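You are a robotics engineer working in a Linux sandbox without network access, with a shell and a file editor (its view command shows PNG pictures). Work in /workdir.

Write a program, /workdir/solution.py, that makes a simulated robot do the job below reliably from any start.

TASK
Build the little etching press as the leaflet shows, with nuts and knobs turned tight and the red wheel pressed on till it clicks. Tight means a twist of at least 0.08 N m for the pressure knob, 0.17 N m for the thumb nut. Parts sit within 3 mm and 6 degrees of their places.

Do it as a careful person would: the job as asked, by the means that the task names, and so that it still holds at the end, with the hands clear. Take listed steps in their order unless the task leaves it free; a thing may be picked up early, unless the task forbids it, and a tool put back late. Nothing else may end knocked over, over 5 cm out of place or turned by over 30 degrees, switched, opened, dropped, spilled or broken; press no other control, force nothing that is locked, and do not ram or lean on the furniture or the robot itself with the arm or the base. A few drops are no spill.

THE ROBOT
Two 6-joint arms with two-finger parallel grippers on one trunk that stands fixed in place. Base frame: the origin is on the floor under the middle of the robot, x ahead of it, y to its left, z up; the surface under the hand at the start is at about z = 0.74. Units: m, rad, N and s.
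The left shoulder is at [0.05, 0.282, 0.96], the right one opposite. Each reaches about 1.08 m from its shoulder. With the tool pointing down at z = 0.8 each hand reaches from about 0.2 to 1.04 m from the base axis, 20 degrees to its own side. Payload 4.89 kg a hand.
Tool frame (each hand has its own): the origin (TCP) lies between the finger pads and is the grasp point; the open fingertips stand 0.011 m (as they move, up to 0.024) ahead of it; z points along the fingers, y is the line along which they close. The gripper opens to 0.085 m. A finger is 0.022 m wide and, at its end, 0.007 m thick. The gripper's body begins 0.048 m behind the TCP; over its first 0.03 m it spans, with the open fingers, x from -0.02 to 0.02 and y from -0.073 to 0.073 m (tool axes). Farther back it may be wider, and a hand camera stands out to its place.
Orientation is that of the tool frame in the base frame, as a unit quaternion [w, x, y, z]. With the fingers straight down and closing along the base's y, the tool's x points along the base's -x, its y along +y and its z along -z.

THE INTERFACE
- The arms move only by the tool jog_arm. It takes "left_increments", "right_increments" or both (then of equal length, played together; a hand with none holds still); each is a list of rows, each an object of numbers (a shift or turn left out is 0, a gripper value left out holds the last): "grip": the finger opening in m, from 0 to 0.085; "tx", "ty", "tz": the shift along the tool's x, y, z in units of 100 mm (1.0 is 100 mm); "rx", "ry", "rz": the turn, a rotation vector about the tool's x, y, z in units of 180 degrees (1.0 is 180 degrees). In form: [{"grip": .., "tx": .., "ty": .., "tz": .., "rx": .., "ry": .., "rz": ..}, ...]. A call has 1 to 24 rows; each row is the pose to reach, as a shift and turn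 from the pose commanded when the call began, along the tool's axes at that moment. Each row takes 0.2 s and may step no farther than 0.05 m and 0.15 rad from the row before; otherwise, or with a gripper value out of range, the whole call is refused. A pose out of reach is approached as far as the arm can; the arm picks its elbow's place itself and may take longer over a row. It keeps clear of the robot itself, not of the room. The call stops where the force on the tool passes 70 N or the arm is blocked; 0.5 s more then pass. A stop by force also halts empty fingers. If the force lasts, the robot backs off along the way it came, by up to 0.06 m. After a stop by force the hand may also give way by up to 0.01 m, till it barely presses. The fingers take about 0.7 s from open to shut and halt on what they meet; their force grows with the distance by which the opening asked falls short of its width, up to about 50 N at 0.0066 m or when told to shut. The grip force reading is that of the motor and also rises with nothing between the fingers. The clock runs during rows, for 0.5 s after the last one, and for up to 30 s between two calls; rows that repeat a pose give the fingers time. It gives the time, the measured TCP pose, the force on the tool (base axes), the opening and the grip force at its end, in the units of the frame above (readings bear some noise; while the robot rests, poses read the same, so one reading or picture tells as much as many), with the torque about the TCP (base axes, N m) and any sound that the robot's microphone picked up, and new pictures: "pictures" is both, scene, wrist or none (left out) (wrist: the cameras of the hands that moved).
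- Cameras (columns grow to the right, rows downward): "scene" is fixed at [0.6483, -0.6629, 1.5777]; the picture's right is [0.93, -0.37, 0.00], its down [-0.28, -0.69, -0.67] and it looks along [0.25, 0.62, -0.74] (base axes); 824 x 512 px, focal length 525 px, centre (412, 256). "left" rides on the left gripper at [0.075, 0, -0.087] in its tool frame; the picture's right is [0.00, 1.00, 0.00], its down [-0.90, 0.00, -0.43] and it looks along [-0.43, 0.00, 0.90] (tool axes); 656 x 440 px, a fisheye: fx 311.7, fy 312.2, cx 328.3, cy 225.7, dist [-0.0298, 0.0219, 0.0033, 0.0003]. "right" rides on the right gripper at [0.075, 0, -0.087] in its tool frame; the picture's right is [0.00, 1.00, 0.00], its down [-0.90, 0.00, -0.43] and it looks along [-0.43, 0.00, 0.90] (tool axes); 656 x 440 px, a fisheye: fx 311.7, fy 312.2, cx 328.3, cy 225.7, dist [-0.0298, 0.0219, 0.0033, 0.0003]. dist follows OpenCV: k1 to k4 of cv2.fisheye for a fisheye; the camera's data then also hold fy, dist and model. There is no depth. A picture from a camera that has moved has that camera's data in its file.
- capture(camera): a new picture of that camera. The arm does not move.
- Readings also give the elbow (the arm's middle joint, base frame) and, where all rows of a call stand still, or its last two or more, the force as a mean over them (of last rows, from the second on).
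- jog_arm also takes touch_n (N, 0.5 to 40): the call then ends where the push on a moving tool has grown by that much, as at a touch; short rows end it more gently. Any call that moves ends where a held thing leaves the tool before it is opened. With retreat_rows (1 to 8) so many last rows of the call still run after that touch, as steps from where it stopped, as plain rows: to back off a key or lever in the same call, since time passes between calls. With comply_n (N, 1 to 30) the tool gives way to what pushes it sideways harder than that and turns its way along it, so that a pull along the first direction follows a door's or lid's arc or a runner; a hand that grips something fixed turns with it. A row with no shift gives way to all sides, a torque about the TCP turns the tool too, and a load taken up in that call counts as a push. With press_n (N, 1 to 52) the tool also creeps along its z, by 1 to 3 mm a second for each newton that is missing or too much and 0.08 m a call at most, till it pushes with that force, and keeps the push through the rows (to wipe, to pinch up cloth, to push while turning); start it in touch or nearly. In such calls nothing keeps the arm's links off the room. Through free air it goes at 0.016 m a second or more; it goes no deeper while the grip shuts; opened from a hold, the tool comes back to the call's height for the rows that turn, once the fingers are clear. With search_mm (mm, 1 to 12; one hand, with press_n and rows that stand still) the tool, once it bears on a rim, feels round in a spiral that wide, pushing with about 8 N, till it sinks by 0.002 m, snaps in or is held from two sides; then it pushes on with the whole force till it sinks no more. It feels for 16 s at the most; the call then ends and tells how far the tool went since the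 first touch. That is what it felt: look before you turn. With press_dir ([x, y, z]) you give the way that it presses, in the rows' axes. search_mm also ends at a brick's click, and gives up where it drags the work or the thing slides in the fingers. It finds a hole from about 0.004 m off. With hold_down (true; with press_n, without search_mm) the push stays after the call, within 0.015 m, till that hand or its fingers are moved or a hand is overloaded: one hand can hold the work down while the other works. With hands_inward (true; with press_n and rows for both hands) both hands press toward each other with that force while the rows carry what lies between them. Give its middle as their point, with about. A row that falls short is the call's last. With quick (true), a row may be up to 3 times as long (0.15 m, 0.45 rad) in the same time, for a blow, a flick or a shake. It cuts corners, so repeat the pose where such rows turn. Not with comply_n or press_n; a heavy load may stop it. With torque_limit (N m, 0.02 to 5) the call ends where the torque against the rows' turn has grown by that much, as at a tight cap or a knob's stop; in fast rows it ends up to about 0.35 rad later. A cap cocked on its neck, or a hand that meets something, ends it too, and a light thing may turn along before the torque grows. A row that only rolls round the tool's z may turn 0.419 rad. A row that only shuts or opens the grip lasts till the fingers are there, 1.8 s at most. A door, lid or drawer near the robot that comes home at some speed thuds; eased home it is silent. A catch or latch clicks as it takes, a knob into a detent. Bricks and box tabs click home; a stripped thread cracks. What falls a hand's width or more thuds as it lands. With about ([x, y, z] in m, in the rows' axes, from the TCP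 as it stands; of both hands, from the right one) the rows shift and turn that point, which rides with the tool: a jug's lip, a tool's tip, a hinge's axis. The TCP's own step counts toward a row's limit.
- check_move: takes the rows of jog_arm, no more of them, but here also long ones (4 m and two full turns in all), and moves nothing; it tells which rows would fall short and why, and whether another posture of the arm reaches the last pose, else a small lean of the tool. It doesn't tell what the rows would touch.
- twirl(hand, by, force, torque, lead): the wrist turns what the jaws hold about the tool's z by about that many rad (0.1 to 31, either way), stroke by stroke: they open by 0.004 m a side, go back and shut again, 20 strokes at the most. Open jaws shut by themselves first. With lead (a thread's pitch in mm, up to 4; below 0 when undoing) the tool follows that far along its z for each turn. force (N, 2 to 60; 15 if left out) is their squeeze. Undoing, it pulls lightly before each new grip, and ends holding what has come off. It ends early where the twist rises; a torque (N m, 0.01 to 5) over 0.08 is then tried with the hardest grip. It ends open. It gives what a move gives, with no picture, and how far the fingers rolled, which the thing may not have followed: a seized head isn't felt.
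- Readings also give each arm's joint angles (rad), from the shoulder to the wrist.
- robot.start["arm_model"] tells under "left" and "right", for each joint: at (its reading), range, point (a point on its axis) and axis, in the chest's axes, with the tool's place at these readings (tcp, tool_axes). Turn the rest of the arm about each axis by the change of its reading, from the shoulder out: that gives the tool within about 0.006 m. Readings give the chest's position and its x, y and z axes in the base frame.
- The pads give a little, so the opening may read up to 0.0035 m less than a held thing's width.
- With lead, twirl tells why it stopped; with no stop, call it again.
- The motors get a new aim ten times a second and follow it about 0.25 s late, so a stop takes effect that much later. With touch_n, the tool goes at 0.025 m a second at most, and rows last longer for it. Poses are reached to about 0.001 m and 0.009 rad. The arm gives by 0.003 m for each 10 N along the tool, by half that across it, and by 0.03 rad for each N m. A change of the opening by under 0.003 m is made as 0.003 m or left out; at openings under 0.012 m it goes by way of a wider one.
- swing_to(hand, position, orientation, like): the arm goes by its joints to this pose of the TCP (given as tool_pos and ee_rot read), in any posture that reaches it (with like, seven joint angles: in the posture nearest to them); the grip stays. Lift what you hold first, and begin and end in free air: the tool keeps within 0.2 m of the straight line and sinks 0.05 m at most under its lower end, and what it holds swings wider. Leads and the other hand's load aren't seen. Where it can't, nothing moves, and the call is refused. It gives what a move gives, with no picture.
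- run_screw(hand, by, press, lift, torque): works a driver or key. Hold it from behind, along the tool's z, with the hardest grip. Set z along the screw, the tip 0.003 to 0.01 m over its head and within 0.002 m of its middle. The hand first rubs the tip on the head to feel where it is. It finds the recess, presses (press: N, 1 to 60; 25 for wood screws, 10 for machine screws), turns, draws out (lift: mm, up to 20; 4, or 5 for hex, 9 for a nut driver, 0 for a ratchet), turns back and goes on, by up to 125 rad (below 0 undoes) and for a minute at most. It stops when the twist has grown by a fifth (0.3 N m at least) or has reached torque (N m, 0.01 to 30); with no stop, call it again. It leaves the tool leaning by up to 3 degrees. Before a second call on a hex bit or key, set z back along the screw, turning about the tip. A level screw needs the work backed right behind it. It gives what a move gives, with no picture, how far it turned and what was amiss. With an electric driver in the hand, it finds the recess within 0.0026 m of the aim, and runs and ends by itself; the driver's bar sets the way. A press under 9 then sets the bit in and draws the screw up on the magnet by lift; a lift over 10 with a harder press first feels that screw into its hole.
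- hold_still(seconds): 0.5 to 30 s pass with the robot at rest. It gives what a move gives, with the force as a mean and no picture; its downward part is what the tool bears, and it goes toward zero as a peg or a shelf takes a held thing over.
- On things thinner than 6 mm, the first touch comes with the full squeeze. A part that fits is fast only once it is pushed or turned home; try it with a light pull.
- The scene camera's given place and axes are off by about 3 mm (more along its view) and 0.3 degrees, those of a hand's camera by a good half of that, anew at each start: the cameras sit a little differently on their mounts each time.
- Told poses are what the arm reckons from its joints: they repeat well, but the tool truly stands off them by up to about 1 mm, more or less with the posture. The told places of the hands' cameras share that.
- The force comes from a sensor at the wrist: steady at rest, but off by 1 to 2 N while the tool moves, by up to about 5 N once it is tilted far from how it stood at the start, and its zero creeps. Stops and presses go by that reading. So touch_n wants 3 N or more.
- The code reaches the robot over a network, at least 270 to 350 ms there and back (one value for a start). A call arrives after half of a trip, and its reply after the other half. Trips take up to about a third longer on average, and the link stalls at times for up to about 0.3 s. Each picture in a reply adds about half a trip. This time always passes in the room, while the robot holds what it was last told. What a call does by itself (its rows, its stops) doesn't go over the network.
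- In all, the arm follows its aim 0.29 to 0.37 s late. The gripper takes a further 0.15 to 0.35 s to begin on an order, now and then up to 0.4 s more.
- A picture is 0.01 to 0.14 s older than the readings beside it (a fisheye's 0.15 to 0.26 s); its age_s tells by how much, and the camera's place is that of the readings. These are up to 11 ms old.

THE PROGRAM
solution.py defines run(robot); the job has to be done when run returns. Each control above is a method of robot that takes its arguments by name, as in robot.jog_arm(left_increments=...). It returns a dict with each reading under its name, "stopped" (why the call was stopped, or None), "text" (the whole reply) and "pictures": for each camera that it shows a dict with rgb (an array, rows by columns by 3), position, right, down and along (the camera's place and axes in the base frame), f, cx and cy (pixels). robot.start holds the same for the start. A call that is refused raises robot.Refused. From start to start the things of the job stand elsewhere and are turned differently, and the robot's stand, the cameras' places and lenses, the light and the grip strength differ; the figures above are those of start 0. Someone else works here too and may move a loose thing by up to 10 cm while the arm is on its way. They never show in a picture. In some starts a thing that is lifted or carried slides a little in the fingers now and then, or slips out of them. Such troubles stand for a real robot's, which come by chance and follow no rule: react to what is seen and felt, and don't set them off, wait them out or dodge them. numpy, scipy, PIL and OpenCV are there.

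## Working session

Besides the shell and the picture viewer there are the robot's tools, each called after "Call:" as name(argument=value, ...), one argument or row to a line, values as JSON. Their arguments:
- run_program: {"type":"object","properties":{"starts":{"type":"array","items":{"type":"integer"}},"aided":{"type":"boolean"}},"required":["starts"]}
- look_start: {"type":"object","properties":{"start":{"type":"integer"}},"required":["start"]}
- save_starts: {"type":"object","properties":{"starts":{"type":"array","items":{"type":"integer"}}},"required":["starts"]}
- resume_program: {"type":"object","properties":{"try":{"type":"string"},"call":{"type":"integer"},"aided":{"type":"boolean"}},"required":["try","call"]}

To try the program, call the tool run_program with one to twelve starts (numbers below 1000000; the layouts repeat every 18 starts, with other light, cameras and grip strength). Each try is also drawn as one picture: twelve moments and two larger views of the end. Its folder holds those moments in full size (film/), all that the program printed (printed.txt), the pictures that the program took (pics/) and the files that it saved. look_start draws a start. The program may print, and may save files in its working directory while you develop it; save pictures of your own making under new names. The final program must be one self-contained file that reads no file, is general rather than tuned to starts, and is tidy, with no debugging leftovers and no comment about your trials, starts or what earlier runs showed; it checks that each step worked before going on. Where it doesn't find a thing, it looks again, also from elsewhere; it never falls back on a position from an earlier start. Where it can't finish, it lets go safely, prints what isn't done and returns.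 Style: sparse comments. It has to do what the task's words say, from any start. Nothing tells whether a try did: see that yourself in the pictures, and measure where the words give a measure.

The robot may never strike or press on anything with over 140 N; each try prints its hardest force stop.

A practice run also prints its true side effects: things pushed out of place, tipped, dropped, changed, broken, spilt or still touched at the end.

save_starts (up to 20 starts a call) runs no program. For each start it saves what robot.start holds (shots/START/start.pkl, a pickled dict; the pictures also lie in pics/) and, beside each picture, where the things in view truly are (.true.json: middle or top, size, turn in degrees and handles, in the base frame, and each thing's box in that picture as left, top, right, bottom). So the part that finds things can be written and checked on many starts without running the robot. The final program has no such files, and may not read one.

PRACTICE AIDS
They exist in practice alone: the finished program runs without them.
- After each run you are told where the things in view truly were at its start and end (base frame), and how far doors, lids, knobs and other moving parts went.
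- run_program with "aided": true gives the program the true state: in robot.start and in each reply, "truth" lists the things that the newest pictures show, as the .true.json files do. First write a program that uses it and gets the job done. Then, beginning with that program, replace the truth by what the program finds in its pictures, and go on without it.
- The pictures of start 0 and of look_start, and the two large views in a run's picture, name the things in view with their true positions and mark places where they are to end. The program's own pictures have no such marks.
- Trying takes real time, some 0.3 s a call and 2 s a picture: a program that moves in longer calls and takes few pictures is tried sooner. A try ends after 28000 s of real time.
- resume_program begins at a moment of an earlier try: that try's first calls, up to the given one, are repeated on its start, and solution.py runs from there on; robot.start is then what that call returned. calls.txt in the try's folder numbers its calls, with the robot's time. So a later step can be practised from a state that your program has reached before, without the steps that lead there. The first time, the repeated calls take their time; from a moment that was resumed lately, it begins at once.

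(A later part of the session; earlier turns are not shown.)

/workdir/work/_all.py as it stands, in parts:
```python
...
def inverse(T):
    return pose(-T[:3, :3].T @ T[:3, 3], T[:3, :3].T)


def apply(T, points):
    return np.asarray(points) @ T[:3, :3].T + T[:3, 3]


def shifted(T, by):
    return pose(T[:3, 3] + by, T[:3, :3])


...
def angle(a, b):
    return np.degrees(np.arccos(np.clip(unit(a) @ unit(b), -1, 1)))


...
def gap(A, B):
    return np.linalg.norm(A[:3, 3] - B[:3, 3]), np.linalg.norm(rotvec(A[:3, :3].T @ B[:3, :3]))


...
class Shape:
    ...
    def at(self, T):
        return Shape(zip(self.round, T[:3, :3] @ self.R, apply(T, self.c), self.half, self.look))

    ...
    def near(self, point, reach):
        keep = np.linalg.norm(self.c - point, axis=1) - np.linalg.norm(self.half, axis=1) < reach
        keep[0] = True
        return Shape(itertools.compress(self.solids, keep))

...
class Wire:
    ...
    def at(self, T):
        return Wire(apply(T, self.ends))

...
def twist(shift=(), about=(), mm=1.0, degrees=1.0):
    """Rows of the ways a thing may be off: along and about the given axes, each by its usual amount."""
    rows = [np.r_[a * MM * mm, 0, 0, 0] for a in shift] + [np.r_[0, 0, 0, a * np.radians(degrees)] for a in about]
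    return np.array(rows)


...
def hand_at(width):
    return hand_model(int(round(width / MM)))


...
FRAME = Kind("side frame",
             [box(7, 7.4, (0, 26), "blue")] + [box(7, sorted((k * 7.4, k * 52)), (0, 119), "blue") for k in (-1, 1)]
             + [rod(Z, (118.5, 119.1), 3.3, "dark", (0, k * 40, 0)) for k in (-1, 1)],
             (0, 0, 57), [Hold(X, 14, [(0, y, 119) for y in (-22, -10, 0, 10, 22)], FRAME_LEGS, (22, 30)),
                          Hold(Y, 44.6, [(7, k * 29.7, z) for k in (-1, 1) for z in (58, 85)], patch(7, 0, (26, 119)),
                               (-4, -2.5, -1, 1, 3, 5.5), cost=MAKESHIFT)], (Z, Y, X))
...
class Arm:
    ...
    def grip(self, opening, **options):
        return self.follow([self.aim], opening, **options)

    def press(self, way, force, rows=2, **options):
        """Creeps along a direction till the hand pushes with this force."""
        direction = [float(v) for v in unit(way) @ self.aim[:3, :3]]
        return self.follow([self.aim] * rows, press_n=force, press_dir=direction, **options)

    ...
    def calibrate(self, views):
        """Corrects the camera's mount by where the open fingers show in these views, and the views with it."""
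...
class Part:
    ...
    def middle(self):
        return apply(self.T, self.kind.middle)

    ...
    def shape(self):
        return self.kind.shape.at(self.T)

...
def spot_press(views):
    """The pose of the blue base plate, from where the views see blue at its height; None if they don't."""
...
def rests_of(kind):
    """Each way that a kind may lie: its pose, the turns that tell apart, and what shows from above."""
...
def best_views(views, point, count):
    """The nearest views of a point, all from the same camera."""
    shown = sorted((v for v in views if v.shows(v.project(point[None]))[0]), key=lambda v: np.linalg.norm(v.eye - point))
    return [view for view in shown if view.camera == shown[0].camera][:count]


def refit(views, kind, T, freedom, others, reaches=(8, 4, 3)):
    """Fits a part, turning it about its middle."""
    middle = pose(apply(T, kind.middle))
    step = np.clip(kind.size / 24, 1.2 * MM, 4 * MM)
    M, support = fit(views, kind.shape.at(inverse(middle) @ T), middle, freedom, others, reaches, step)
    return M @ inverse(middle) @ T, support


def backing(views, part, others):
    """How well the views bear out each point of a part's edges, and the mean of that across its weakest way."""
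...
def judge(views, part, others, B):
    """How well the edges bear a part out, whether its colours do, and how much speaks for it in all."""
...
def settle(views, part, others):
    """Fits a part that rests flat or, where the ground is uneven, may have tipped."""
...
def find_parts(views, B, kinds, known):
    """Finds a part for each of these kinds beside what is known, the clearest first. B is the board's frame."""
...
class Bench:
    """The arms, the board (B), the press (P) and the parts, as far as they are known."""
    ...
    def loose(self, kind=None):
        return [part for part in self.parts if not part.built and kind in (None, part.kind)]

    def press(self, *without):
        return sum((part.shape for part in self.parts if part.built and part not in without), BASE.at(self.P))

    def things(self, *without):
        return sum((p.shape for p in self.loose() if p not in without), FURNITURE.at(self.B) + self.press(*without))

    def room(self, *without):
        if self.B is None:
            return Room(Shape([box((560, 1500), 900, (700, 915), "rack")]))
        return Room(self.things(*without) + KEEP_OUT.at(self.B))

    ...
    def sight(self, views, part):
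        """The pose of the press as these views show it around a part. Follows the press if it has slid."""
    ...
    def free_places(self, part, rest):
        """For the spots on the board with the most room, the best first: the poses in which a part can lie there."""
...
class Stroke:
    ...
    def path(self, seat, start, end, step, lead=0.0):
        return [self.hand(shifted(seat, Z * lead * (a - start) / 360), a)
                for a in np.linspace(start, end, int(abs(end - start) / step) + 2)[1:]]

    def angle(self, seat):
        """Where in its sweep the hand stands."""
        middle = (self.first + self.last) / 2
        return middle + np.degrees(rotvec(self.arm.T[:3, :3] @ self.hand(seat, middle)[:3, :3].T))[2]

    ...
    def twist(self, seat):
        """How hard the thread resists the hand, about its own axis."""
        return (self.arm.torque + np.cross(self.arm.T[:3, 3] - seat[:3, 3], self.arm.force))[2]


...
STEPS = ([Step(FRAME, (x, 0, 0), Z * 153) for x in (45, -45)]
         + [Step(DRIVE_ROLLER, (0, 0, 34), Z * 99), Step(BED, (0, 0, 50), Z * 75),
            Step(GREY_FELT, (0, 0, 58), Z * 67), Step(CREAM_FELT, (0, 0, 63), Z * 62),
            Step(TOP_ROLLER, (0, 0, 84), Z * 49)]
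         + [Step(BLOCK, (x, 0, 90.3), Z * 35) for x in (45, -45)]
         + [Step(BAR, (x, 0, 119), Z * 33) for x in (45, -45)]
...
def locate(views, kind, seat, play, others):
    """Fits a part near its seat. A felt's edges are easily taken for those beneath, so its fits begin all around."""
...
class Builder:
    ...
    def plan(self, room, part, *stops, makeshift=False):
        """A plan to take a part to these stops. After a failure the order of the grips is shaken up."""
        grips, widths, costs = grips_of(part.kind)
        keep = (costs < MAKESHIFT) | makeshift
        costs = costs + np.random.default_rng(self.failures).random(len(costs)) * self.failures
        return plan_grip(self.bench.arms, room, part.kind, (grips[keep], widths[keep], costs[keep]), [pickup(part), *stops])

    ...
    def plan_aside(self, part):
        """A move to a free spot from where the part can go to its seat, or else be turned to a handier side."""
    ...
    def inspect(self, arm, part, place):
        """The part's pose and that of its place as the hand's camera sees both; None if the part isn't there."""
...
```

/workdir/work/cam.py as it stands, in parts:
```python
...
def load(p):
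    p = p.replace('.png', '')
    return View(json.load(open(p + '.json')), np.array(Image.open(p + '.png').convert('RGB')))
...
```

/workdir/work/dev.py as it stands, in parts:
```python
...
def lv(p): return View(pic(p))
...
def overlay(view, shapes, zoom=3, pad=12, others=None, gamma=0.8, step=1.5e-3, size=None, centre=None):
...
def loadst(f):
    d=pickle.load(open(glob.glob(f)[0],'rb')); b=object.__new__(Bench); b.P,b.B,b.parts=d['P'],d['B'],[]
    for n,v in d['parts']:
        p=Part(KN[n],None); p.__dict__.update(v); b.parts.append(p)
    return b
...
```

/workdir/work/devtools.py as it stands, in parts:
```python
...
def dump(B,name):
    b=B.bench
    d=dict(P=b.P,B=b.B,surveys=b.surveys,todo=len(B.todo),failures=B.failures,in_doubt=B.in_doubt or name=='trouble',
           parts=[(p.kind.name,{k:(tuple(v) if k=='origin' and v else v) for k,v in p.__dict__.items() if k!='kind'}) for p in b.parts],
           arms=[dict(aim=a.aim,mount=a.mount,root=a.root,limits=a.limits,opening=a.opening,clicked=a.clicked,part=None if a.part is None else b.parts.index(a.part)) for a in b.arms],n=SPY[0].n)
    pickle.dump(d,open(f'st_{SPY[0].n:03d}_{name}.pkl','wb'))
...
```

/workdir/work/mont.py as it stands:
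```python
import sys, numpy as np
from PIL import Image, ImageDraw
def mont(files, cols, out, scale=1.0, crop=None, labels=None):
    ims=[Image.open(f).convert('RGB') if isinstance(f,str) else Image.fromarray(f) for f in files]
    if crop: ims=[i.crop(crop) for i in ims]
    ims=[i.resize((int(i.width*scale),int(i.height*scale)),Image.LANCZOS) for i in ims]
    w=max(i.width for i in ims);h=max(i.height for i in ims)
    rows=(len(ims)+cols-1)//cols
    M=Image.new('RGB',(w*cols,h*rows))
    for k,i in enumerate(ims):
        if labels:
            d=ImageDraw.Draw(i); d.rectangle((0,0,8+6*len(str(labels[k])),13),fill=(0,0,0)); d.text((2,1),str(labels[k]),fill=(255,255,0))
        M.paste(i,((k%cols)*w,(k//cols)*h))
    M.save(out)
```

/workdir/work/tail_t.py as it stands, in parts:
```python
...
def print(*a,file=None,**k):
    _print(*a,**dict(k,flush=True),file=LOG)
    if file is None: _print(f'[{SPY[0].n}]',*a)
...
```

```bash
cd /workdir/work; cat t_pl.py; cat runs 2>/dev/null; cat ../runs/041_start134/pics/060_left.json; python3 - <<'E'
from mont import mont
import inspect; print(inspect.getsource(mont))
E
cat devtools.py | head -80
```

```text
from dev import *
import _all
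ALL=[FRAME,DRIVE_ROLLER,TOP_ROLLER,BED,GREY_FELT,CREAM_FELT,BLOCK,BAR,NUT,KNOB,WHEEL]
KN={k.name:k for k in ALL}
class Rb: pass
def setup(i):
    rb=Rb(); rb.start=pickle.load(open(f'/workdir/shots/{i%18}/start.pkl','rb')); b=Bench(rb); b.P=b.B=pickle.load(open(f'/tmp/P{i}.pkl','rb'))
    b.parts=[Part(KN[n],T) for n,T in pickle.load(open(f'/tmp/F{i}.pkl','rb'))]; return b
LOG=[]
_all.note=lambda *w,**k: LOG.append(w)
def fake_pick(bench,part,plan):
    arm=plan.arm; part.T=plan.visits[0].T
    drive(bench,arm,shifted(part.T@plan.grip,plan.visits[0].way),plan.visits[0].opening)
    arm.part,part.grip,part.width,arm.width=part,plan.grip,plan.width,plan.width
def drive(bench,arm,goal,opening):
    other=bench.arms[bench.arms[0] is arm]; rest=pose((0.42,-0.56*other.side,1.02),DOWN)
    for a,g,o in ((other,rest,other.opening),(arm,goal,opening)):
        if gap(a.aim,g)[0]<0.001: continue
        try: LOG.append(('route',len(route(a,bench.room(a.part),g,o,0.04))))
        except Trouble: LOG.append(('NOROUTE',a.name,a.part and a.part.kind.name))
        a.aim=a.T=g; a.q=a.joints_for(g); a.opening=o
def fake_down(bench,arm,visit):
    part=arm.part
    drive(bench,arm,arm.drawn_in(shifted(visit.T@part.grip,visit.way+unit(visit.way)*0.012)),part.width)
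    arm.aim=arm.T=shifted(visit.T@part.grip,visit.way); arm.opening=visit.opening
    part.T=visit.T; part.way=visit.way; arm.part=None
Builder.take_stock=lambda s: None
_all.pick=fake_pick; _all.set_down=fake_down
if __name__=='__main__':
  for i in map(int,sys.argv[1:]):
    b=setup(i); B=Builder(b); line=[]; t0=time.time()
    def flush(t):
        for w in LOG:
            if w[0]=='aside' or w[0]=='NOROUTE' or w[0]=='plan' and (w[2]>9 or time.time()-t>12): line.append(' '.join(f'{x:.1f}' if isinstance(x,float) else str(np.round(x) if isinstance(x,(list,np.ndarray)) else x) for x in w)+f' ({time.time()-t:.0f}s)')
        LOG.clear()
    B.make_room(); flush(t0)
    while B.todo:
        st=B.todo[0]; t=time.time()
        try:
            part,plan=B.choose(st); fake_pick(b,part,plan); fake_down(b,plan.arm,plan.visits[1])
        except Trouble as e:
            part=b.loose(st.kind)[0]; line.append(f'FAIL {st.kind.name} u{angle(part.T[:3,2],Z):.0f} {apply(inverse(b.P),part.middle)*1e3}: {e} ({time.time()-t:.0f}s)')
        part.T=b.P@st.home; part.built=True
        if st.pitch and os.environ.get('STROKE'):
            s=plan_stroke(b.arms,b.room(part),st.kind,part.T)
            line.append(f'stroke {st.home[:2,3]*1e3} '+('NONE' if s is None else f'{s.arm.name} lean {angle(s.grip[:3,2],-Z):.0f} {s.grip[:3,3]*1e3} sweep {s.first-s.last}'))
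        flush(t); B.todo=B.todo[1:]
    print(i,b.P[1,3].round(2),f'{time.time()-t0:.0f}s',*['\n    '+l for l in line],flush=True)
{"position": [0.5638, 0.2919, 1.0519], "right": [-0.4971, 0.8677, 0.0022], "down": [0.7834, 0.4477, 0.4311], "along": [0.3731, 0.216, -0.9023], "f": 311.7, "cx": 328.3, "cy": 225.7, "fy": 312.2, "dist": [-0.0298, 0.0219, 0.0033, 0.0003], "model": "fisheye", "age_s": 0.201}def mont(files, cols, out, scale=1.0, crop=None, labels=None):
    ims=[Image.open(f).convert('RGB') if isinstance(f,str) else Image.fromarray(f) for f in files]
    if crop: ims=[i.crop(crop) for i in ims]
    ims=[i.resize((int(i.width*scale),int(i.height*scale)),Image.LANCZOS) for i in ims]
    w=max(i.width for i in ims);h=max(i.height for i in ims)
    rows=(len(ims)+cols-1)//cols
    M=Image.new('RGB',(w*cols,h*rows))
    for k,i in enumerate(ims):
        if labels:
            d=ImageDraw.Draw(i); d.rectangle((0,0,8+6*len(str(labels[k])),13),fill=(0,0,0)); d.text((2,1),str(labels[k]),fill=(255,255,0))
        M.paste(i,((k%cols)*w,(k//cols)*h))
    M.save(out)

import pickle, base64, zlib, time, sys, traceback
np.set_printoptions(precision=2,suppress=True,linewidth=170)
class Spy:
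    def __init__(s,robot): s.robot=robot; s.start=robot.start; s.Refused=robot.Refused; s.n=0; s.loud=False; s.t=robot.start['time_s']
    def __getattr__(s,name):
        f=getattr(s.robot,name)
        def call(**kw):
            r=f(**kw); s.n+=1; s.t=r.get('time_s',s.t)
            if s.loud: print('   #',s.n,name,{k:(len(v) if isinstance(v,list) and 'incr' in k else v) for k,v in kw.items()},'\n     ',' | '.join(l for l in r['text'].splitlines() if not l.startswith(('chest','left_joint','right_joint','left_elbow','right_elbow','left joints','right joints','left_ee','right_ee','time_s')) and not l.startswith('left_' if 'right_increments' in kw or kw.get('hand')=='right' else 'right_')))
            return r
        return call
def pack_view(v): return dict(camera=getattr(v,'camera',None),T=v.T,tool=getattr(v,'tool',None),focal=v.focal,centre=v.centre,lens=v.lens,rgb=v.rgb.astype(np.uint8))
def overlay(view, shapes, zoom=3, pad=14, others=None, gamma=0.8, step=1.5e-3, size=(640,480)):
    pts=[view.project(s.outline(view,sum(shapes[:k]+shapes[k+1:],others) if others else (sum((shapes[:k]+shapes[k+1:])[1:],(shapes[:k]+shapes[k+1:])[0]) if len(shapes)>1 else None),step)[0]) for k,s in enumerate(shapes)]
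    allp=np.vstack(pts)
    if not len(allp): allp=np.array([[0,0],[655,439.]])
    lo=np.maximum(allp.min(0)-pad,0).astype(int); hi=np.minimum(allp.max(0)+pad,view.rgb.shape[1::-1]).astype(int)
    zoom=min(size[0]/(hi-lo)[0],size[1]/(hi-lo)[1],6)
    im=(255*(view.rgb[lo[1]:hi[1],lo[0]:hi[0]]/255)**gamma).astype(np.uint8)
    im=cv2.resize(im,None,fx=zoom,fy=zoom,interpolation=cv2.INTER_CUBIC)
    for k,p in enumerate(pts):
        for u in (p-lo+0.5)*zoom-0.5: cv2.circle(im,(int(u[0]*16),int(u[1]*16)),10,[(0,255,0),(255,0,255),(0,255,255),(255,0,0)][k%4],-1,cv2.LINE_AA,4)
    return im
SPY=[None]; COUNT=[0]; LOG=open('log.txt','w')
def note(*words,view=None,shapes=None,others=None,builder=None,survey=None):
    n=SPY[0].n if SPY[0] else 0
    t0=time.process_time()
    print(f'[{n} {SPY[0].t if SPY[0] else 0:.0f}s]',*[f'{w:.2f}' if isinstance(w,(float,np.floating)) else w for w in words],flush=True,file=LOG)
    if view is not None:
        COUNT[0]+=1
        cv2.imwrite(f'o_{n:03d}_{COUNT[0]:03d}_{words[0]}.jpg',overlay(view,shapes,others=others)[...,::-1],[1,92])
        pickle.dump(dict(pack_view(view),rgb=cv2.imencode('.jpg',view.rgb.astype(np.uint8),[1,97])[1],hand=view.hand.solids,shapes=[s.solids for s in shapes],others=others and others.solids),open(f'v_{n:03d}_{COUNT[0]:03d}_{words[0]}.pkl','wb'))
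    if words[0]=='trouble' and not isinstance(sys.exc_info()[1],Trouble): print('CRASH',traceback.format_exc()[-900:])
    if builder is not None: dump(builder,'_'.join(map(str,words)))
    if survey is not None: pickle.dump([dict(pack_view(v),rgb=cv2.imencode('.jpg',v.rgb.astype(np.uint8),[1,97])[1]) for v in survey],open(f'survey_{n:03d}.pkl','wb'))
KINDS={k.name:k for k in (FRAME,DRIVE_ROLLER,TOP_ROLLER,BED,GREY_FELT,CREAM_FELT,BLOCK,BAR,NUT,KNOB,WHEEL)}
def dump(B,name):
    b=B.bench
    d=dict(P=b.P,B=b.B,surveys=b.surveys,todo=len(B.todo),failures=B.failures,in_doubt=B.in_doubt or name=='trouble',
           parts=[(p.kind.name,{k:(tuple(v) if k=='origin' and v else v) for k,v in p.__dict__.items() if k!='kind'}) for p in b.parts],
           arms=[dict(aim=a.aim,mount=a.mount,root=a.root,limits=a.limits,opening=a.opening,clicked=a.clicked,part=None if a.part is None else b.parts.index(a.part)) for a in b.arms],n=SPY[0].n)
    pickle.dump(d,open(f'st_{SPY[0].n:03d}_{name}.pkl','wb'))
def restore(robot,d=None):
    d=d or pickle.loads(zlib.decompress(base64.b64decode(STATE[min(STATE,key=lambda t:abs(t-robot.start['time_s']))])))
    spy=SPY[0]=Spy(robot); spy.n=d['n']
    b=object.__new__(Bench); b.P,b.B,b.surveys=d['P'],d['B'],d['surveys']; b.parts=[]; b.arms=[]
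    for name,v in d['parts']:
        p=Part(KINDS[name],None); p.__dict__.update(v); b.parts.append(p)
        if p.origin: p.origin=Visit(*p.origin)
    for name,v in zip(('left','right'),d['arms']):
        a=object.__new__(Arm); a.robot,a.name,a.side=spy,name,1 if name=='right' else -1
        a.clicked=False; a.__dict__.update(v); a.part=None if v['part'] is None else b.parts[v['part']]; a.read(robot.start); b.arms.append(a)
    B=Builder(b); B.todo=STEPS[len(STEPS)-d['todo']:]; B.failures,B.in_doubt=d['failures'],d['in_doubt']
    return B
```

```bash
cd /workdir/runs/041_start134/pics; python3 - <<'E'
from PIL import Image
fs=['050_left','051_left','067_left','069_left']
W=Image.new('RGB',(1312,880))
for k,f in enumerate(fs): W.paste(Image.open(f+'.png'),((k%2)*656,(k//2)*440))
W.save('/tmp/m.png')
E
```

```text
(no output)
```

View /tmp/m.png

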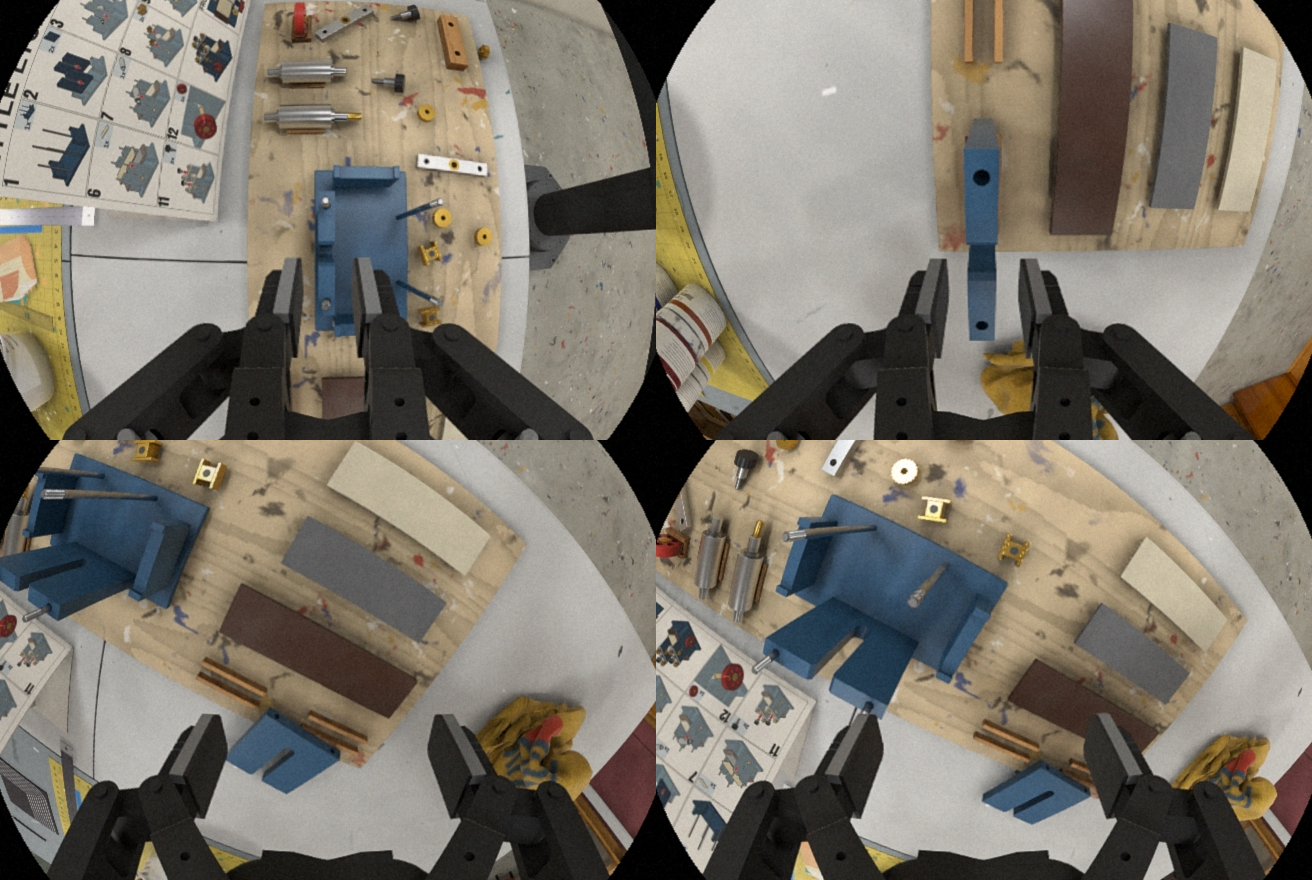

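```bash
cd /workdir/work; cp cache/*.pkl /tmp/; cat > t_134.py <<'E'
from dev import *
import _all
R='/workdir/runs/041_start134/pics/'
class Rb: pass
rb=Rb(); rb.start=pickle.load(open('/workdir/shots/8/start.pkl','rb'))
def views_of(nums,hand,mount):
    out=[]
    for n in nums:
        v=lv(R+f'{n:03d}_{hand}'); v.camera=hand; v.tool=v.T@inverse(mount); v.hand=hand_at(0.085)[0].at(v.tool); out.append(v)
    return out
b=Bench(rb)
def nums(hand,lo,hi): return sorted(int(os.path.basename(f)[:3]) for f in glob.glob(R+f'*_{hand}.png') if lo<=int(os.path.basename(f)[:3])<=hi)
S1,S2=[],[]
for arm in b.arms:
    m=arm.mount.copy()
    a=views_of(nums(arm.name,1,28),arm.name,m); c=views_of(nums(arm.name,60,83),arm.name,m)
    S1+=arm.calibrate(a)
    for v in c: v.T=v.tool@arm.mount
    S2+=c
b.B=b.P=spot_press(S1); print(b.P[:3,3])
b.parts=find_parts(S1,b.B,[s.kind for s in STEPS],b.press())
fr=b.loose(FRAME); fr.sort(key=lambda p:p.middle[1]); fr[0].T=b.P@STEPS[0].home; fr[0].built=True; b.parts.remove(fr[1])
F=find_parts(S2,b.B,[FRAME],sum((p.shape for p in b.loose()),b.press()))
print([(p.middle*1e3,p.side_up,p.T[:3,:3]) for p in F])
b.parts+=F
pickle.dump(dict(P=b.P,B=b.B,parts=[(p.kind.name,{k:v for k,v in p.__dict__.items() if k!='kind'}) for p in b.parts]),open('st134.pkl','wb'))
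ims=[overlay(v,[F[0].shape],pad=25,size=(420,420),others=b.things(F[0])) for v in best_views(S2,F[0].middle,3)]
mont(ims,3,'/tmp/m.png')
E
export OMP_NUM_THREADS=1 OPENBLAS_NUM_THREADS=1; time python3 t_134.py | tail -20
```

```text
found side frame 0.45 0.64 [105.22 335.54  45.21] 0.00
found side frame 0.45 0.58 [105.09 200.35  45.22] 0.00
found bridge bar 0.45 0.59 [-124.75 -111.51   -5.84] 0.00
found grey felt 0.45 0.51 [-67.77 270.45  -1.81] 0.00
found bridge bar 0.45 0.55 [  17.03 -343.08   -6.01] 0.00
found bearing block 0.45 0.48 [-86.21   4.98  -0.17] 0.00
found bearing block 0.45 0.47 [-88.22  86.22  -0.14] 0.00
found red wheel 0.45 0.54 [  84.12 -331.49   14.84] 0.00
found pressure knob 0.45 0.51 [ -46.21 -228.91   -0.1 ] 73.83
found pressure knob 0.45 0.46 [ -83.45 -367.65   -0.25] 73.83
found thumb nut 0.45 0.65 [ -91.45 -185.52   -3.91] 0.00
found thumb nut 0.45 0.66 [-167.94  -15.03   -4.03] 0.00
found thumb nut 0.45 0.64 [-105.86  -39.99   -4.03] 0.00
found drive roller 0.35 0.44 [  72.45 -171.38    4.1 ] 0.00
found top roller 0.35 0.43 [  72.17 -241.56    4.12] 0.00
found thumb nut 0.35 0.37 [-213.65 -317.41   -8.76] 90.00
found side frame 0.35 0.41 [143.9  297.5    1.01] 99.94
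[(array([988.16, 406.81, 761.55]), np.int64(2), array([[ 0.17, -0.17,  0.97],
       [-0.03, -0.99, -0.17],
       [ 0.98,  0.  , -0.17]]))]
real	1m22.956s
user	1m19.731s
sys	0m3.193s
```

View /tmp/m.png

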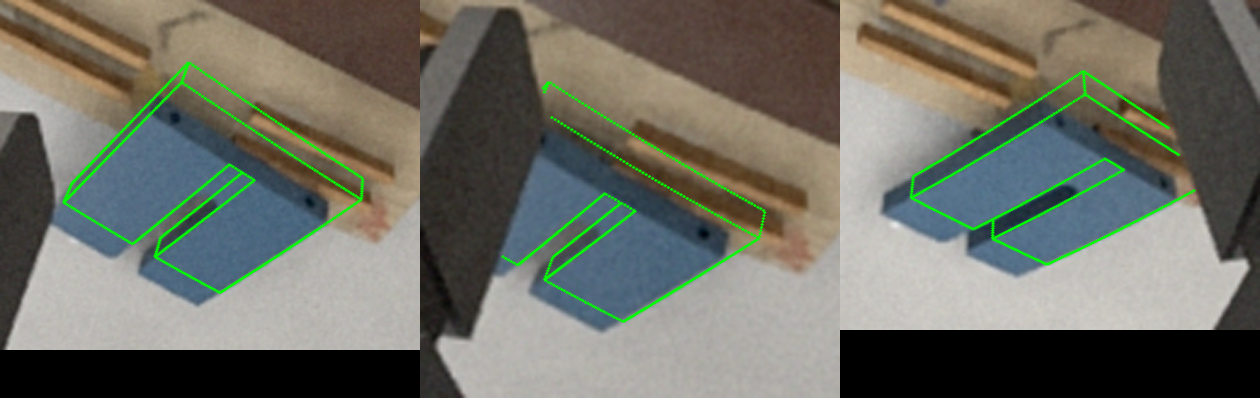

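```bash
cd /workdir/work; export OMP_NUM_THREADS=1 OPENBLAS_NUM_THREADS=1; cat > s134.py <<'E'
from dev import *
import _all
R='/workdir/runs/041_start134/pics/'
class Rb: pass
rb=Rb(); rb.start=pickle.load(open('/workdir/shots/8/start.pkl','rb'))
def views_of(nums,hand,mount):
    out=[]
    for n in nums:
        v=lv(R+f'{n:03d}_{hand}'); v.camera=hand; v.tool=v.T@inverse(mount); v.hand=hand_at(0.085)[0].at(v.tool); out.append(v)
    return out
b=Bench(rb)
def nums(hand,lo,hi): return sorted(int(os.path.basename(f)[:3]) for f in glob.glob(R+f'*_{hand}.png') if lo<=int(os.path.basename(f)[:3])<=hi)
M0={a.name:a.mount.copy() for a in b.arms}
if os.path.exists('m134.pkl'):
    for arm,m in zip(b.arms,pickle.load(open('m134.pkl','rb'))): arm.mount=m
else:
    for arm in b.arms: arm.calibrate(views_of(nums(arm.name,1,28),arm.name,M0[arm.name]))
    pickle.dump([a.mount for a in b.arms],open('m134.pkl','wb'))
def sv(lo,hi):
    S=[]
    for arm in b.arms:
        c=views_of(nums(arm.name,lo,hi),arm.name,M0[arm.name])
        for v in c: v.T=v.tool@arm.mount
        S+=c
    return S
s=loadst('st134.pkl'); b.P,b.B,b.parts=s.P,s.B,s.parts
frame=b.loose(FRAME)[0]
E
cat > t_134b.py <<'E'
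from s134 import *
S2=sv(60,83); others=b.things(frame).near(frame.middle,0.2); vs=best_views(S2,frame.middle,6)
print('as found',judge(vs,frame,others,b.B),[np.round(x,2) for x in (backing(vs,frame,others)[0].mean(),backing(vs,frame,others)[1])])
p=Part(FRAME,shifted(frame.T,frame.T[:3,2]*0.027)); settle(vs,p,others); print(p.middle*1e3,judge(vs,p,others,b.B),backing(vs,p,others)[0].mean(),backing(vs,p,others)[1])
T,s=refit(vs,FRAME,shifted(frame.T,frame.T[:3,2]*0.027),twist((X,Y,Z),(X,Y,Z),2,2),others,(8,6,4,3)); p2=Part(FRAME,T); print(p2.middle*1e3,s,judge(vs,p2,others,b.B))
mont([overlay(v,[p2.shape],pad=25,size=(420,420),others=others) for v in vs[:3]],3,'/tmp/m.png')
frame.T=T; pickle.dump(T,open('f134.pkl','wb'))
B=Builder(b); B.todo=STEPS[1:]
t=time.time(); plan=B.plan(b.room(frame),frame,makeshift=True); print('pickup only',plan and (plan.cost,plan.arm.name,plan.grip[:3,3]*1e3,angle((plan.visits[0].T@plan.grip)[:3,2],-Z)),time.time()-t)
t=time.time(); plan=B.plan_aside(frame); print('aside',plan and (plan.cost,plan.arm.name,plan.grip[:3,3]*1e3,angle((plan.visits[0].T@plan.grip)[:3,2],-Z),plan.visits[1].T),time.time()-t)
E
time timeout 550 python3 t_134b.py | tail -30
```

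```text
as found (np.float64(0.4130734358459758), np.True_, np.float64(182.3191475503768)) [np.float64(0.41), np.float64(0.27)]
[1013.43  402.63  756.87] (np.float64(0.6314012398235647), np.True_, np.float64(380.75723624013483)) 0.6314012398235647 0.5838437016385403
[1012.76  402.67  757.1 ] 0.6621297295481835 (np.float64(0.6582776538866661), np.True_, np.float64(403.9117215369721))
pickup only (np.float64(22.618332529328566), 'left', array([25.23, 29.7 , 47.47]), np.float64(19.148775224929054)) 1.070577621459961
aside None 1.1990077495574951
real	0m6.372s
user	0m6.189s
sys	0m0.240s
```

View /tmp/m.png

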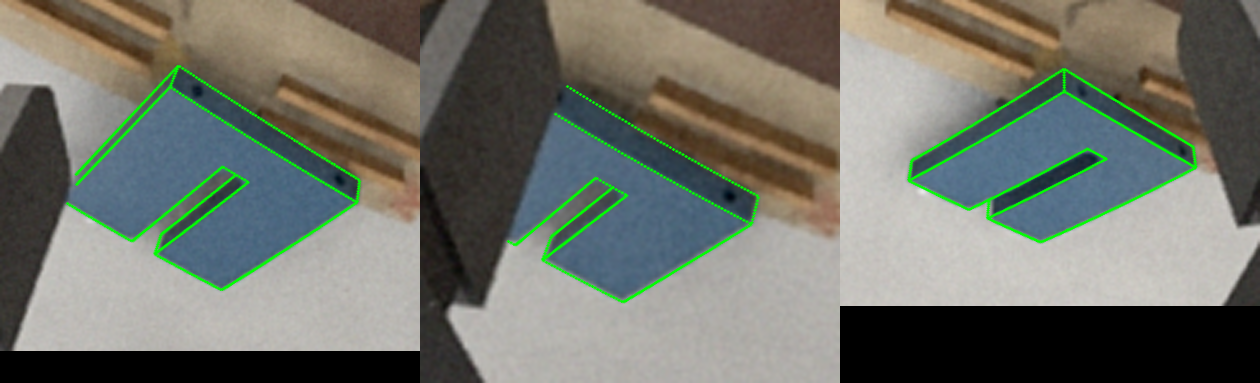

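```bash
cd /workdir/work; export OMP_NUM_THREADS=1 OPENBLAS_NUM_THREADS=1; cat > t_134c.py <<'E'
from s134 import *
frame.T=pickle.load(open('f134.pkl','rb'))
for rest in rests_of(FRAME):
    print([ (len(p), (apply(inverse(b.B),apply(p[0],FRAME.middle))*1e3).round() if p else None) for p in b.free_places(frame,rest[0])])
for p in b.loose(): print(p.kind.name,apply(inverse(b.B),p.middle)*1e3)
E
python3 t_134c.py; grep -n -B14 -A22 "met something" ../runs/040_start122/log.txt | cut -c1-220
```

```text
[(12, array([-160.,   60.,   45.])), (12, array([-160.,  120.,   45.])), (8, array([-160., -210.,   45.])), (8, array([ -40., -300.,   45.]))]
[(8, array([-160.,   60.,   40.])), (10, array([-160.,  120.,   40.])), (4, array([-160., -210.,   40.])), (8, array([ -40., -300.,   40.]))]
[(0, None), (0, None), (0, None), (0, None)]
press bed [ 21.73 270.55  -0.42]
cream felt [-152.8   270.58   -1.8 ]
bridge bar [-124.75 -111.51   -5.84]
grey felt [-67.77 270.45  -1.81]
bridge bar [  17.03 -343.08   -6.01]
bearing block [-86.21   4.98  -0.17]
bearing block [-88.22  86.22  -0.14]
red wheel [  84.12 -331.49   14.84]
pressure knob [ -46.21 -228.91   -0.1 ]
pressure knob [ -83.45 -367.65   -0.25]
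thumb nut [ -91.45 -185.52   -3.91]
thumb nut [-167.94  -15.03   -4.03]
thumb nut [-105.86  -39.99   -4.03]
drive roller [  72.45 -171.38    4.1 ]
top roller [  72.17 -241.56    4.12]
thumb nut [-213.65 -317.41   -8.76]
side frame [168.51 293.45  -3.43]
54-[72 269s] lowered None [0.71 0.1  1.42] [-2.5  0.9  7.8] [-0.05 -0.48  0.03]
55-[75 273s] press 0.47 [ 0.13 -0.03 -0.28] [ 0.05  0.37 -0.06] [ 0.65 -0.26  0.  ]
56-[75 273s] inspect 0.32 [ 0.    0.   -0.14] 0.00
57-[75 273s] step 3
58-[75 273s] plan press bed 2.80 left [15, 15] [  0.   -68.36  20.56] [72, 70]
59-[76 283s] hover press bed 0.62 [ 0.64 -0.32  0.  ] 0.06
60-[79 289s] closed 55.90 56.00 [-0.93 -0.12 -0.75] [-0.5  0.3  1.5]
61-[81 296s] held 0.71 0.71 [-0.5  -0.06  0.55] [ 0.05  0.16 -0.23]
62-[81 296s] press 0.55 [ 0.6   0.08 -0.32] [-0.06 -0.05  0.  ] [ 0.62 -0.26  0.  ]
63-[83 303s] lowered None [ 0.19  0.58 -1.02] [1.  1.  6.1] [ 0.29  0.15 -0.04]
64-[84 308s] wagged [ 0.2  -1.04  2.98] [ 1.7  -0.04  0.37] [1.4 0.2 5.7] [-0.07  0.07  0.05]
65-[87 311s] press 0.48 [-0.06 -0.21 -0.  ] [-0.12 -0.06  0.13] [ 0.91 -0.29  0.  ]
66-[87 311s] inspect 0.53 [ 0.51 -1.66  0.  ] 0.01
67-[88 311s] perched 0.36 0.21 0.26
68:press bed: the fingers met something on their way to it
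69-[92 318s] trouble
70-[112 375s] found bearing block 0.45 0.46 [-202.73  -83.61   -1.62] 1.74
71-[112 375s] stock 15 15 ['bearing block']
72-[112 375s] step 3
73-[112 375s] plan press bed 3.90 left [22, 22] [  0.   -70.62  21.91] [72, 70]
74-[114 416s] hover press bed 0.59 [0.48 0.3  0.  ] 0.09
75-[117 423s] closed 55.90 56.00 [0.03 0.26 0.22] [-1.3 -0.5  1.7]
76-[119 426s] held 0.68 0.68 [-0.46 -0.09  1.09] [-0.12 -0.04  0.2 ]
77-[119 426s] press 0.51 [-0.37  0.16  1.05] [-0.01  0.04 -0.04] [ 0.9  -0.42  0.  ]
78-[121 433s] lowered None [ 0.54  0.1  -2.78] [ 0.  -0.3  3.9] [0.26 0.07 0.01]
79-[122 438s] wagged [ 0.4  -0.75  1.02] [1.68 0.14 0.19] [-0.1  1.1  4.1] [-0.21  0.1   0.1 ]
80-[125 441s] press 0.44 [-0.32  0.32  0.81] [ 0.03 -0.02 -0.07] [ 0.72 -0.37  0.  ]
81-[125 441s] inspect 0.48 [ 0.61 -2.17  0.  ] 0.25
82-[126 441s] perched 0.83 0.55 0.59
83-[129 449s] closed 55.90 56.00 [ 0.38  0.31 -0.19] [-1.   0.6  1. ]
84-[132 453s] lowered None [ 0.38 -0.17  0.  ] [-0.3  1.1  6.6] [-0.45 -0.06  0.07]
85-[133 458s] wagged [ 0.88 -0.76  4.1 ] [1.62 0.01 0.25] [1.1 1.  5.7] [-0.25  0.08  0.14]
86-[136 462s] press 0.45 [0.06 0.05 0.68] [ 0.04  0.02 -0.01] [ 0.6  -0.23  0.  ]
87-[136 462s] inspect 0.48 [ 1.05 -0.19  0.  ] 0.12
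88-[137 462s] perched 0.84 0.55 0.58
89-[137 462s] step 4
90-[137 462s] plan grey felt 3.28 left [8, 8] [  0.   -72.59  23.42] [68, 66]
```

```bash
cd /workdir/work; export OMP_NUM_THREADS=1 OPENBLAS_NUM_THREADS=1; ls ../runs/041_start137/pics | grep png | tr '\n' ' '; echo; for r in ../runs/040_start12*; do echo $r; awk '/step 3/,/step 7/' $r/log.txt | grep -E "step|inspect" | cut -c1-90 | tr '\n' ';' | sed 's/\[[0-9]* [0-9]*s\]//g'; echo; done
```

```text
000_left.png 000_right.png 000_scene.png 002_left.png 004_left.png 005_left.png 007_left.png 008_left.png 009_left.png 011_left.png 012_left.png 013_left.png 017_right.png 018_right.png 020_right.png 021_right.png 022_right.png 024_right.png 025_right.png 026_right.png 028_right.png 031_left.png 038_left.png 046_left.png 049_left.png 055_left.png 062_left.png 065_right.png 071_right.png 077_right.png 080_left.png 086_left.png 093_left.png 094_left.png 095_left.png 101_left.png 107_left.png 111_right.png 117_right.png 123_right.png 136_right.png 137_right.png 143_right.png 148_right.png 149_right.png 155_right.png 161_right.png 162_right.png 169_right.png 177_left.png 178_left.png 179_left.png 180_left.png 181_left.png 182_left.png 183_left.png 184_left.png 186_left.png 188_right.png 189_right.png 190_right.png 191_right.png 192_right.png 193_right.png 195_right.png 196_right.png 197_right.png 198_right.png 203_right.png 212_right.png 215_right.png 221_right.png 230_right.png 231_right.png 236_right.png 242_right.png 243_right.png 248_right.png 253_right.png 258_left.png 312_left.png 315_right.png 321_right.png 326_right.png 327_right.png 377_right.png 378_right.png 384_right.png 389_right.png 390_right.png 421_right.png 423_right.png 428_right.png 433_right.png 434_right.png 470_right.png 471_right.png 477_right.png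 482_right.png 483_right.png 574_right.png 575_right.png 580_right.png 585_right.png 587_right.png 617_right.png 619_right.png 624_right.png 630_right.png 
../runs/040_start120
 step 3; inspect 0.53 [0.2  0.56 0.  ] 0.30; step 4; inspect 0.66 [-0.36  1.56  0.  ] 0.29; step 5; inspect 0.73 [0.5  0.02 0.  ] 0.09; step 6; inspect 0.54 [ 0.    0.   -0.64] 0.00; step 7;
../runs/040_start121
 step 3; step 3; step 3; inspect 0.57 [ 0.31 -1.66  0.  ] 0.70; step 4; inspect 0.70 [-0.14 -0.7   0.  ] 0.22; step 5; inspect 0.78 [ 0.5  -0.33  0.  ] 0.00; step 6; inspect 0.41 [ 0.    0.   -1.11] 0.00; step 7;
../runs/040_start122
 step 3; inspect 0.53 [ 0.51 -1.66  0.  ] 0.01; step 3; inspect 0.48 [ 0.61 -2.17  0.  ] 0.25; inspect 0.48 [ 1.05 -0.19  0.  ] 0.12; step 4; inspect 0.61 [ 0.03 -0.74  0.  ] 0.05; step 5; inspect 0.76 [ 1.24 -0.34  0.  ] 0.27; step 6; inspect 0.45 [ 0.    0.   -1.29] 0.00; step 7;
../runs/040_start123
 step 3; inspect 0.52 [0.78 0.53 0.  ] 0.20; step 4; inspect 0.72 [-0.8   0.31  0.  ] 0.03; step 5; inspect 0.77 [ 0.57 -0.61  0.  ] 0.00; step 6; inspect 0.51 [ 0.    0.   -1.12] 0.00; step 7;
../runs/040_start124
 step 3; inspect 0.50 [0.24 1.17 0.  ] 0.28; step 4; inspect 0.59 [0.2  0.34 0.  ] 0.39; step 5; inspect 0.70 [ 0.22 -0.21  0.  ] 0.28; step 6; inspect 0.42 [ 0.   0.  -1.8] 0.00; step 7;
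../runs/040_start125
 step 3; inspect 0.51 [0.32 0.83 0.  ] 0.01; step 4; inspect 0.69 [0.35 0.84 0.  ] 0.11; step 5; inspect 0.55 [0.11 0.09 0.  ] 0.03; step 6; inspect 0.50 [ 0.   0.  -1.7] 0.00; step 7;
../runs/040_start126
 step 3; step 3; inspect 0.48 [0.84 1.61 0.  ] 0.03; inspect 0.49 [ 0.2  -0.44  0.  ] 0.53; step 4; inspect 0.72 [-0.17  1.    0.  ] 0.15; step 5; inspect 0.78 [ 0.14 -0.47  0.  ] 0.17; step 6; inspect 0.44 [ 0.    0.   -0.72] 0.00; step 7;
../runs/040_start127
 step 3; inspect 0.48 [0.02 0.89 0.  ] 0.25; step 4; inspect 0.65 [-0.21  0.16  0.  ] 0.20; step 5; inspect 0.75 [ 0.73 -0.35  0.  ] 0.62; step 6; inspect 0.50 [ 0.    0.   -0.93] 0.00; step 7;
../runs/040_start128
 step 3; inspect 0.54 [ 0.67 -1.51  0.  ] 0.03; step 4; inspect 0.67 [-0.5   1.27  0.  ] 0.18; step 5; inspect 0.84 [ 0.03 -0.18  0.  ] 0.21; step 6; inspect 0.43 [ 0.  0. -1.] 0.00; step 7;
../runs/040_start129
 step 3; inspect 0.58 [ 0.53 -1.32  0.  ] 0.05; step 4; inspect 0.72 [-0.18 -0.23  0.  ] 0.02; step 5; inspect 0.83 [ 0.03 -0.45  0.  ] 0.11; step 6; inspect 0.50 [ 0.    0.   -0.52] 0.00; step 7;
```

```bash
cd /workdir/work; export OMP_NUM_THREADS=1 OPENBLAS_NUM_THREADS=1; cat > clean.py <<'E'
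"""helpers for clean runs (only pics saved)"""
from dev import *
import _all
class Rb: pass
class Clean:
    def __init__(s,run):
        s.R=glob.glob(f'/workdir/runs/{run}')[0]+'/pics/'; n=int(s.R.split('start')[1].split('/')[0])
        rb=Rb(); rb.start=pickle.load(open(f'/workdir/shots/{n%18}/start.pkl','rb'))
        s.b=b=Bench(rb); s.M0={a.name:a.mount.copy() for a in b.arms}; s.arm={a.name:a for a in b.arms}
        f=f'/tmp/clean_{n}.pkl'
        if os.path.exists(f):
            ms,b.P=pickle.load(open(f,'rb'))
            for a,m in zip(b.arms,ms): a.mount=m
        else:
            S=[]
            for a in b.arms: S+=a.calibrate([s.v(k,a.name) for k in s.nums(a.name)[1:10]])
            b.P=spot_press(S); pickle.dump(([a.mount for a in b.arms],b.P),open(f,'wb'))
        b.B=b.P
    def nums(s,hand,lo=0,hi=9999): return sorted(k for k in (int(os.path.basename(f)[:3]) for f in glob.glob(s.R+f'*_{hand}.png')) if lo<=k<=hi)
    def v(s,n,hand=None,width=0.085):
        hand=hand or ('left' if os.path.exists(s.R+f'{n:03d}_left.png') else 'right')
        v=lv(s.R+f'{n:03d}_{hand}'); v.camera=hand; v.tool=v.T@inverse(s.M0[hand]); v.T=v.tool@s.arm[hand].mount; v.hand=hand_at(width)[0].at(v.tool); return v
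    def built(s,k):
        s.b.parts=[]
        for st in STEPS[:k]:
            p=Part(st.kind,s.b.P@st.home); p.built=True; s.b.parts.append(p)
E
cat > t_137.py <<'E'
from clean import *
_all.note=lambda *a,**k:None
c=Clean('041_start137'); b=c.b; print(b.P[:3,3]); ims=[]
for n,k,j,w in ((80,4,3,.07),(93,5,4,.066),(94,5,4,.066),(107,6,5,.066),(123,7,5,.039),(181,9,5,.085),(183,9,5,.085),(186,9,5,.085),(191,9,5,.085),(195,9,5,.085)):
    v=c.v(n,width=w); c.built(k); part=b.parts[j]
    seat=b.sight([v],part)@STEPS[j].seat
    T,s=locate([v],part.kind,seat,STEPS[j].play,b.things(part))
    print(n,part.kind.name,round(s,2),(inverse(seat)@T)[:3,3]*1e3, np.degrees(gap(T,seat)[1]).round(2))
    ims.append(overlay(v,[part.kind.shape.at(T)],others=b.things(part),size=(400,330)))
mont(ims,4,'/tmp/m.png')
E
time python3 t_137.py
```

```text
Traceback (most recent call last):
  File "/workdir/work/t_137.py", line 2, in <module>
    _all.note=lambda *a,**k:None
    ^^^^
NameError: name '_all' is not defined. Did you mean: 'all'?

real	0m0.370s
user	0m0.332s
sys	0m0.028s
```

View /tmp/m.png

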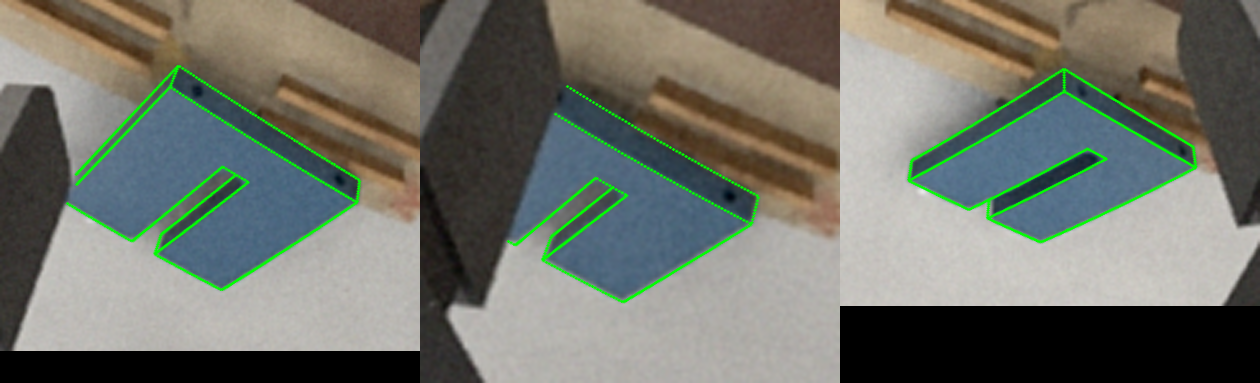

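```bash
cd /workdir/work; export OMP_NUM_THREADS=1 OPENBLAS_NUM_THREADS=1; sed -i '1a import _all' t_137.py; time python3 t_137.py
```

```text
[ 0.84 -0.04  0.76]
80 press bed 0.0 [0. 0. 0.] 0.0
93 grey felt 0.19 [  1.38 -10.86  -0.01] 0.01
94 grey felt 0.2 [  1.14 -10.95  -0.01] 0.24
107 cream felt 0.52 [ 1.42  2.74 -0.  ] 0.23
123 cream felt 0.67 [ 0.71 -1.91 -0.01] 0.13
181 cream felt 0.48 [-0.26  2.82  0.  ] 0.04
183 cream felt 0.0 [-5.01 -4.99  0.  ] 2.4
186 cream felt 0.65 [-0.07  2.17 -0.  ] 0.12
191 cream felt 0.62 [-0.22  2.14  0.  ] 0.28
195 cream felt 0.55 [1.16 4.8  0.  ] 0.2
real	0m9.495s
user	0m9.215s
sys	0m0.288s
```

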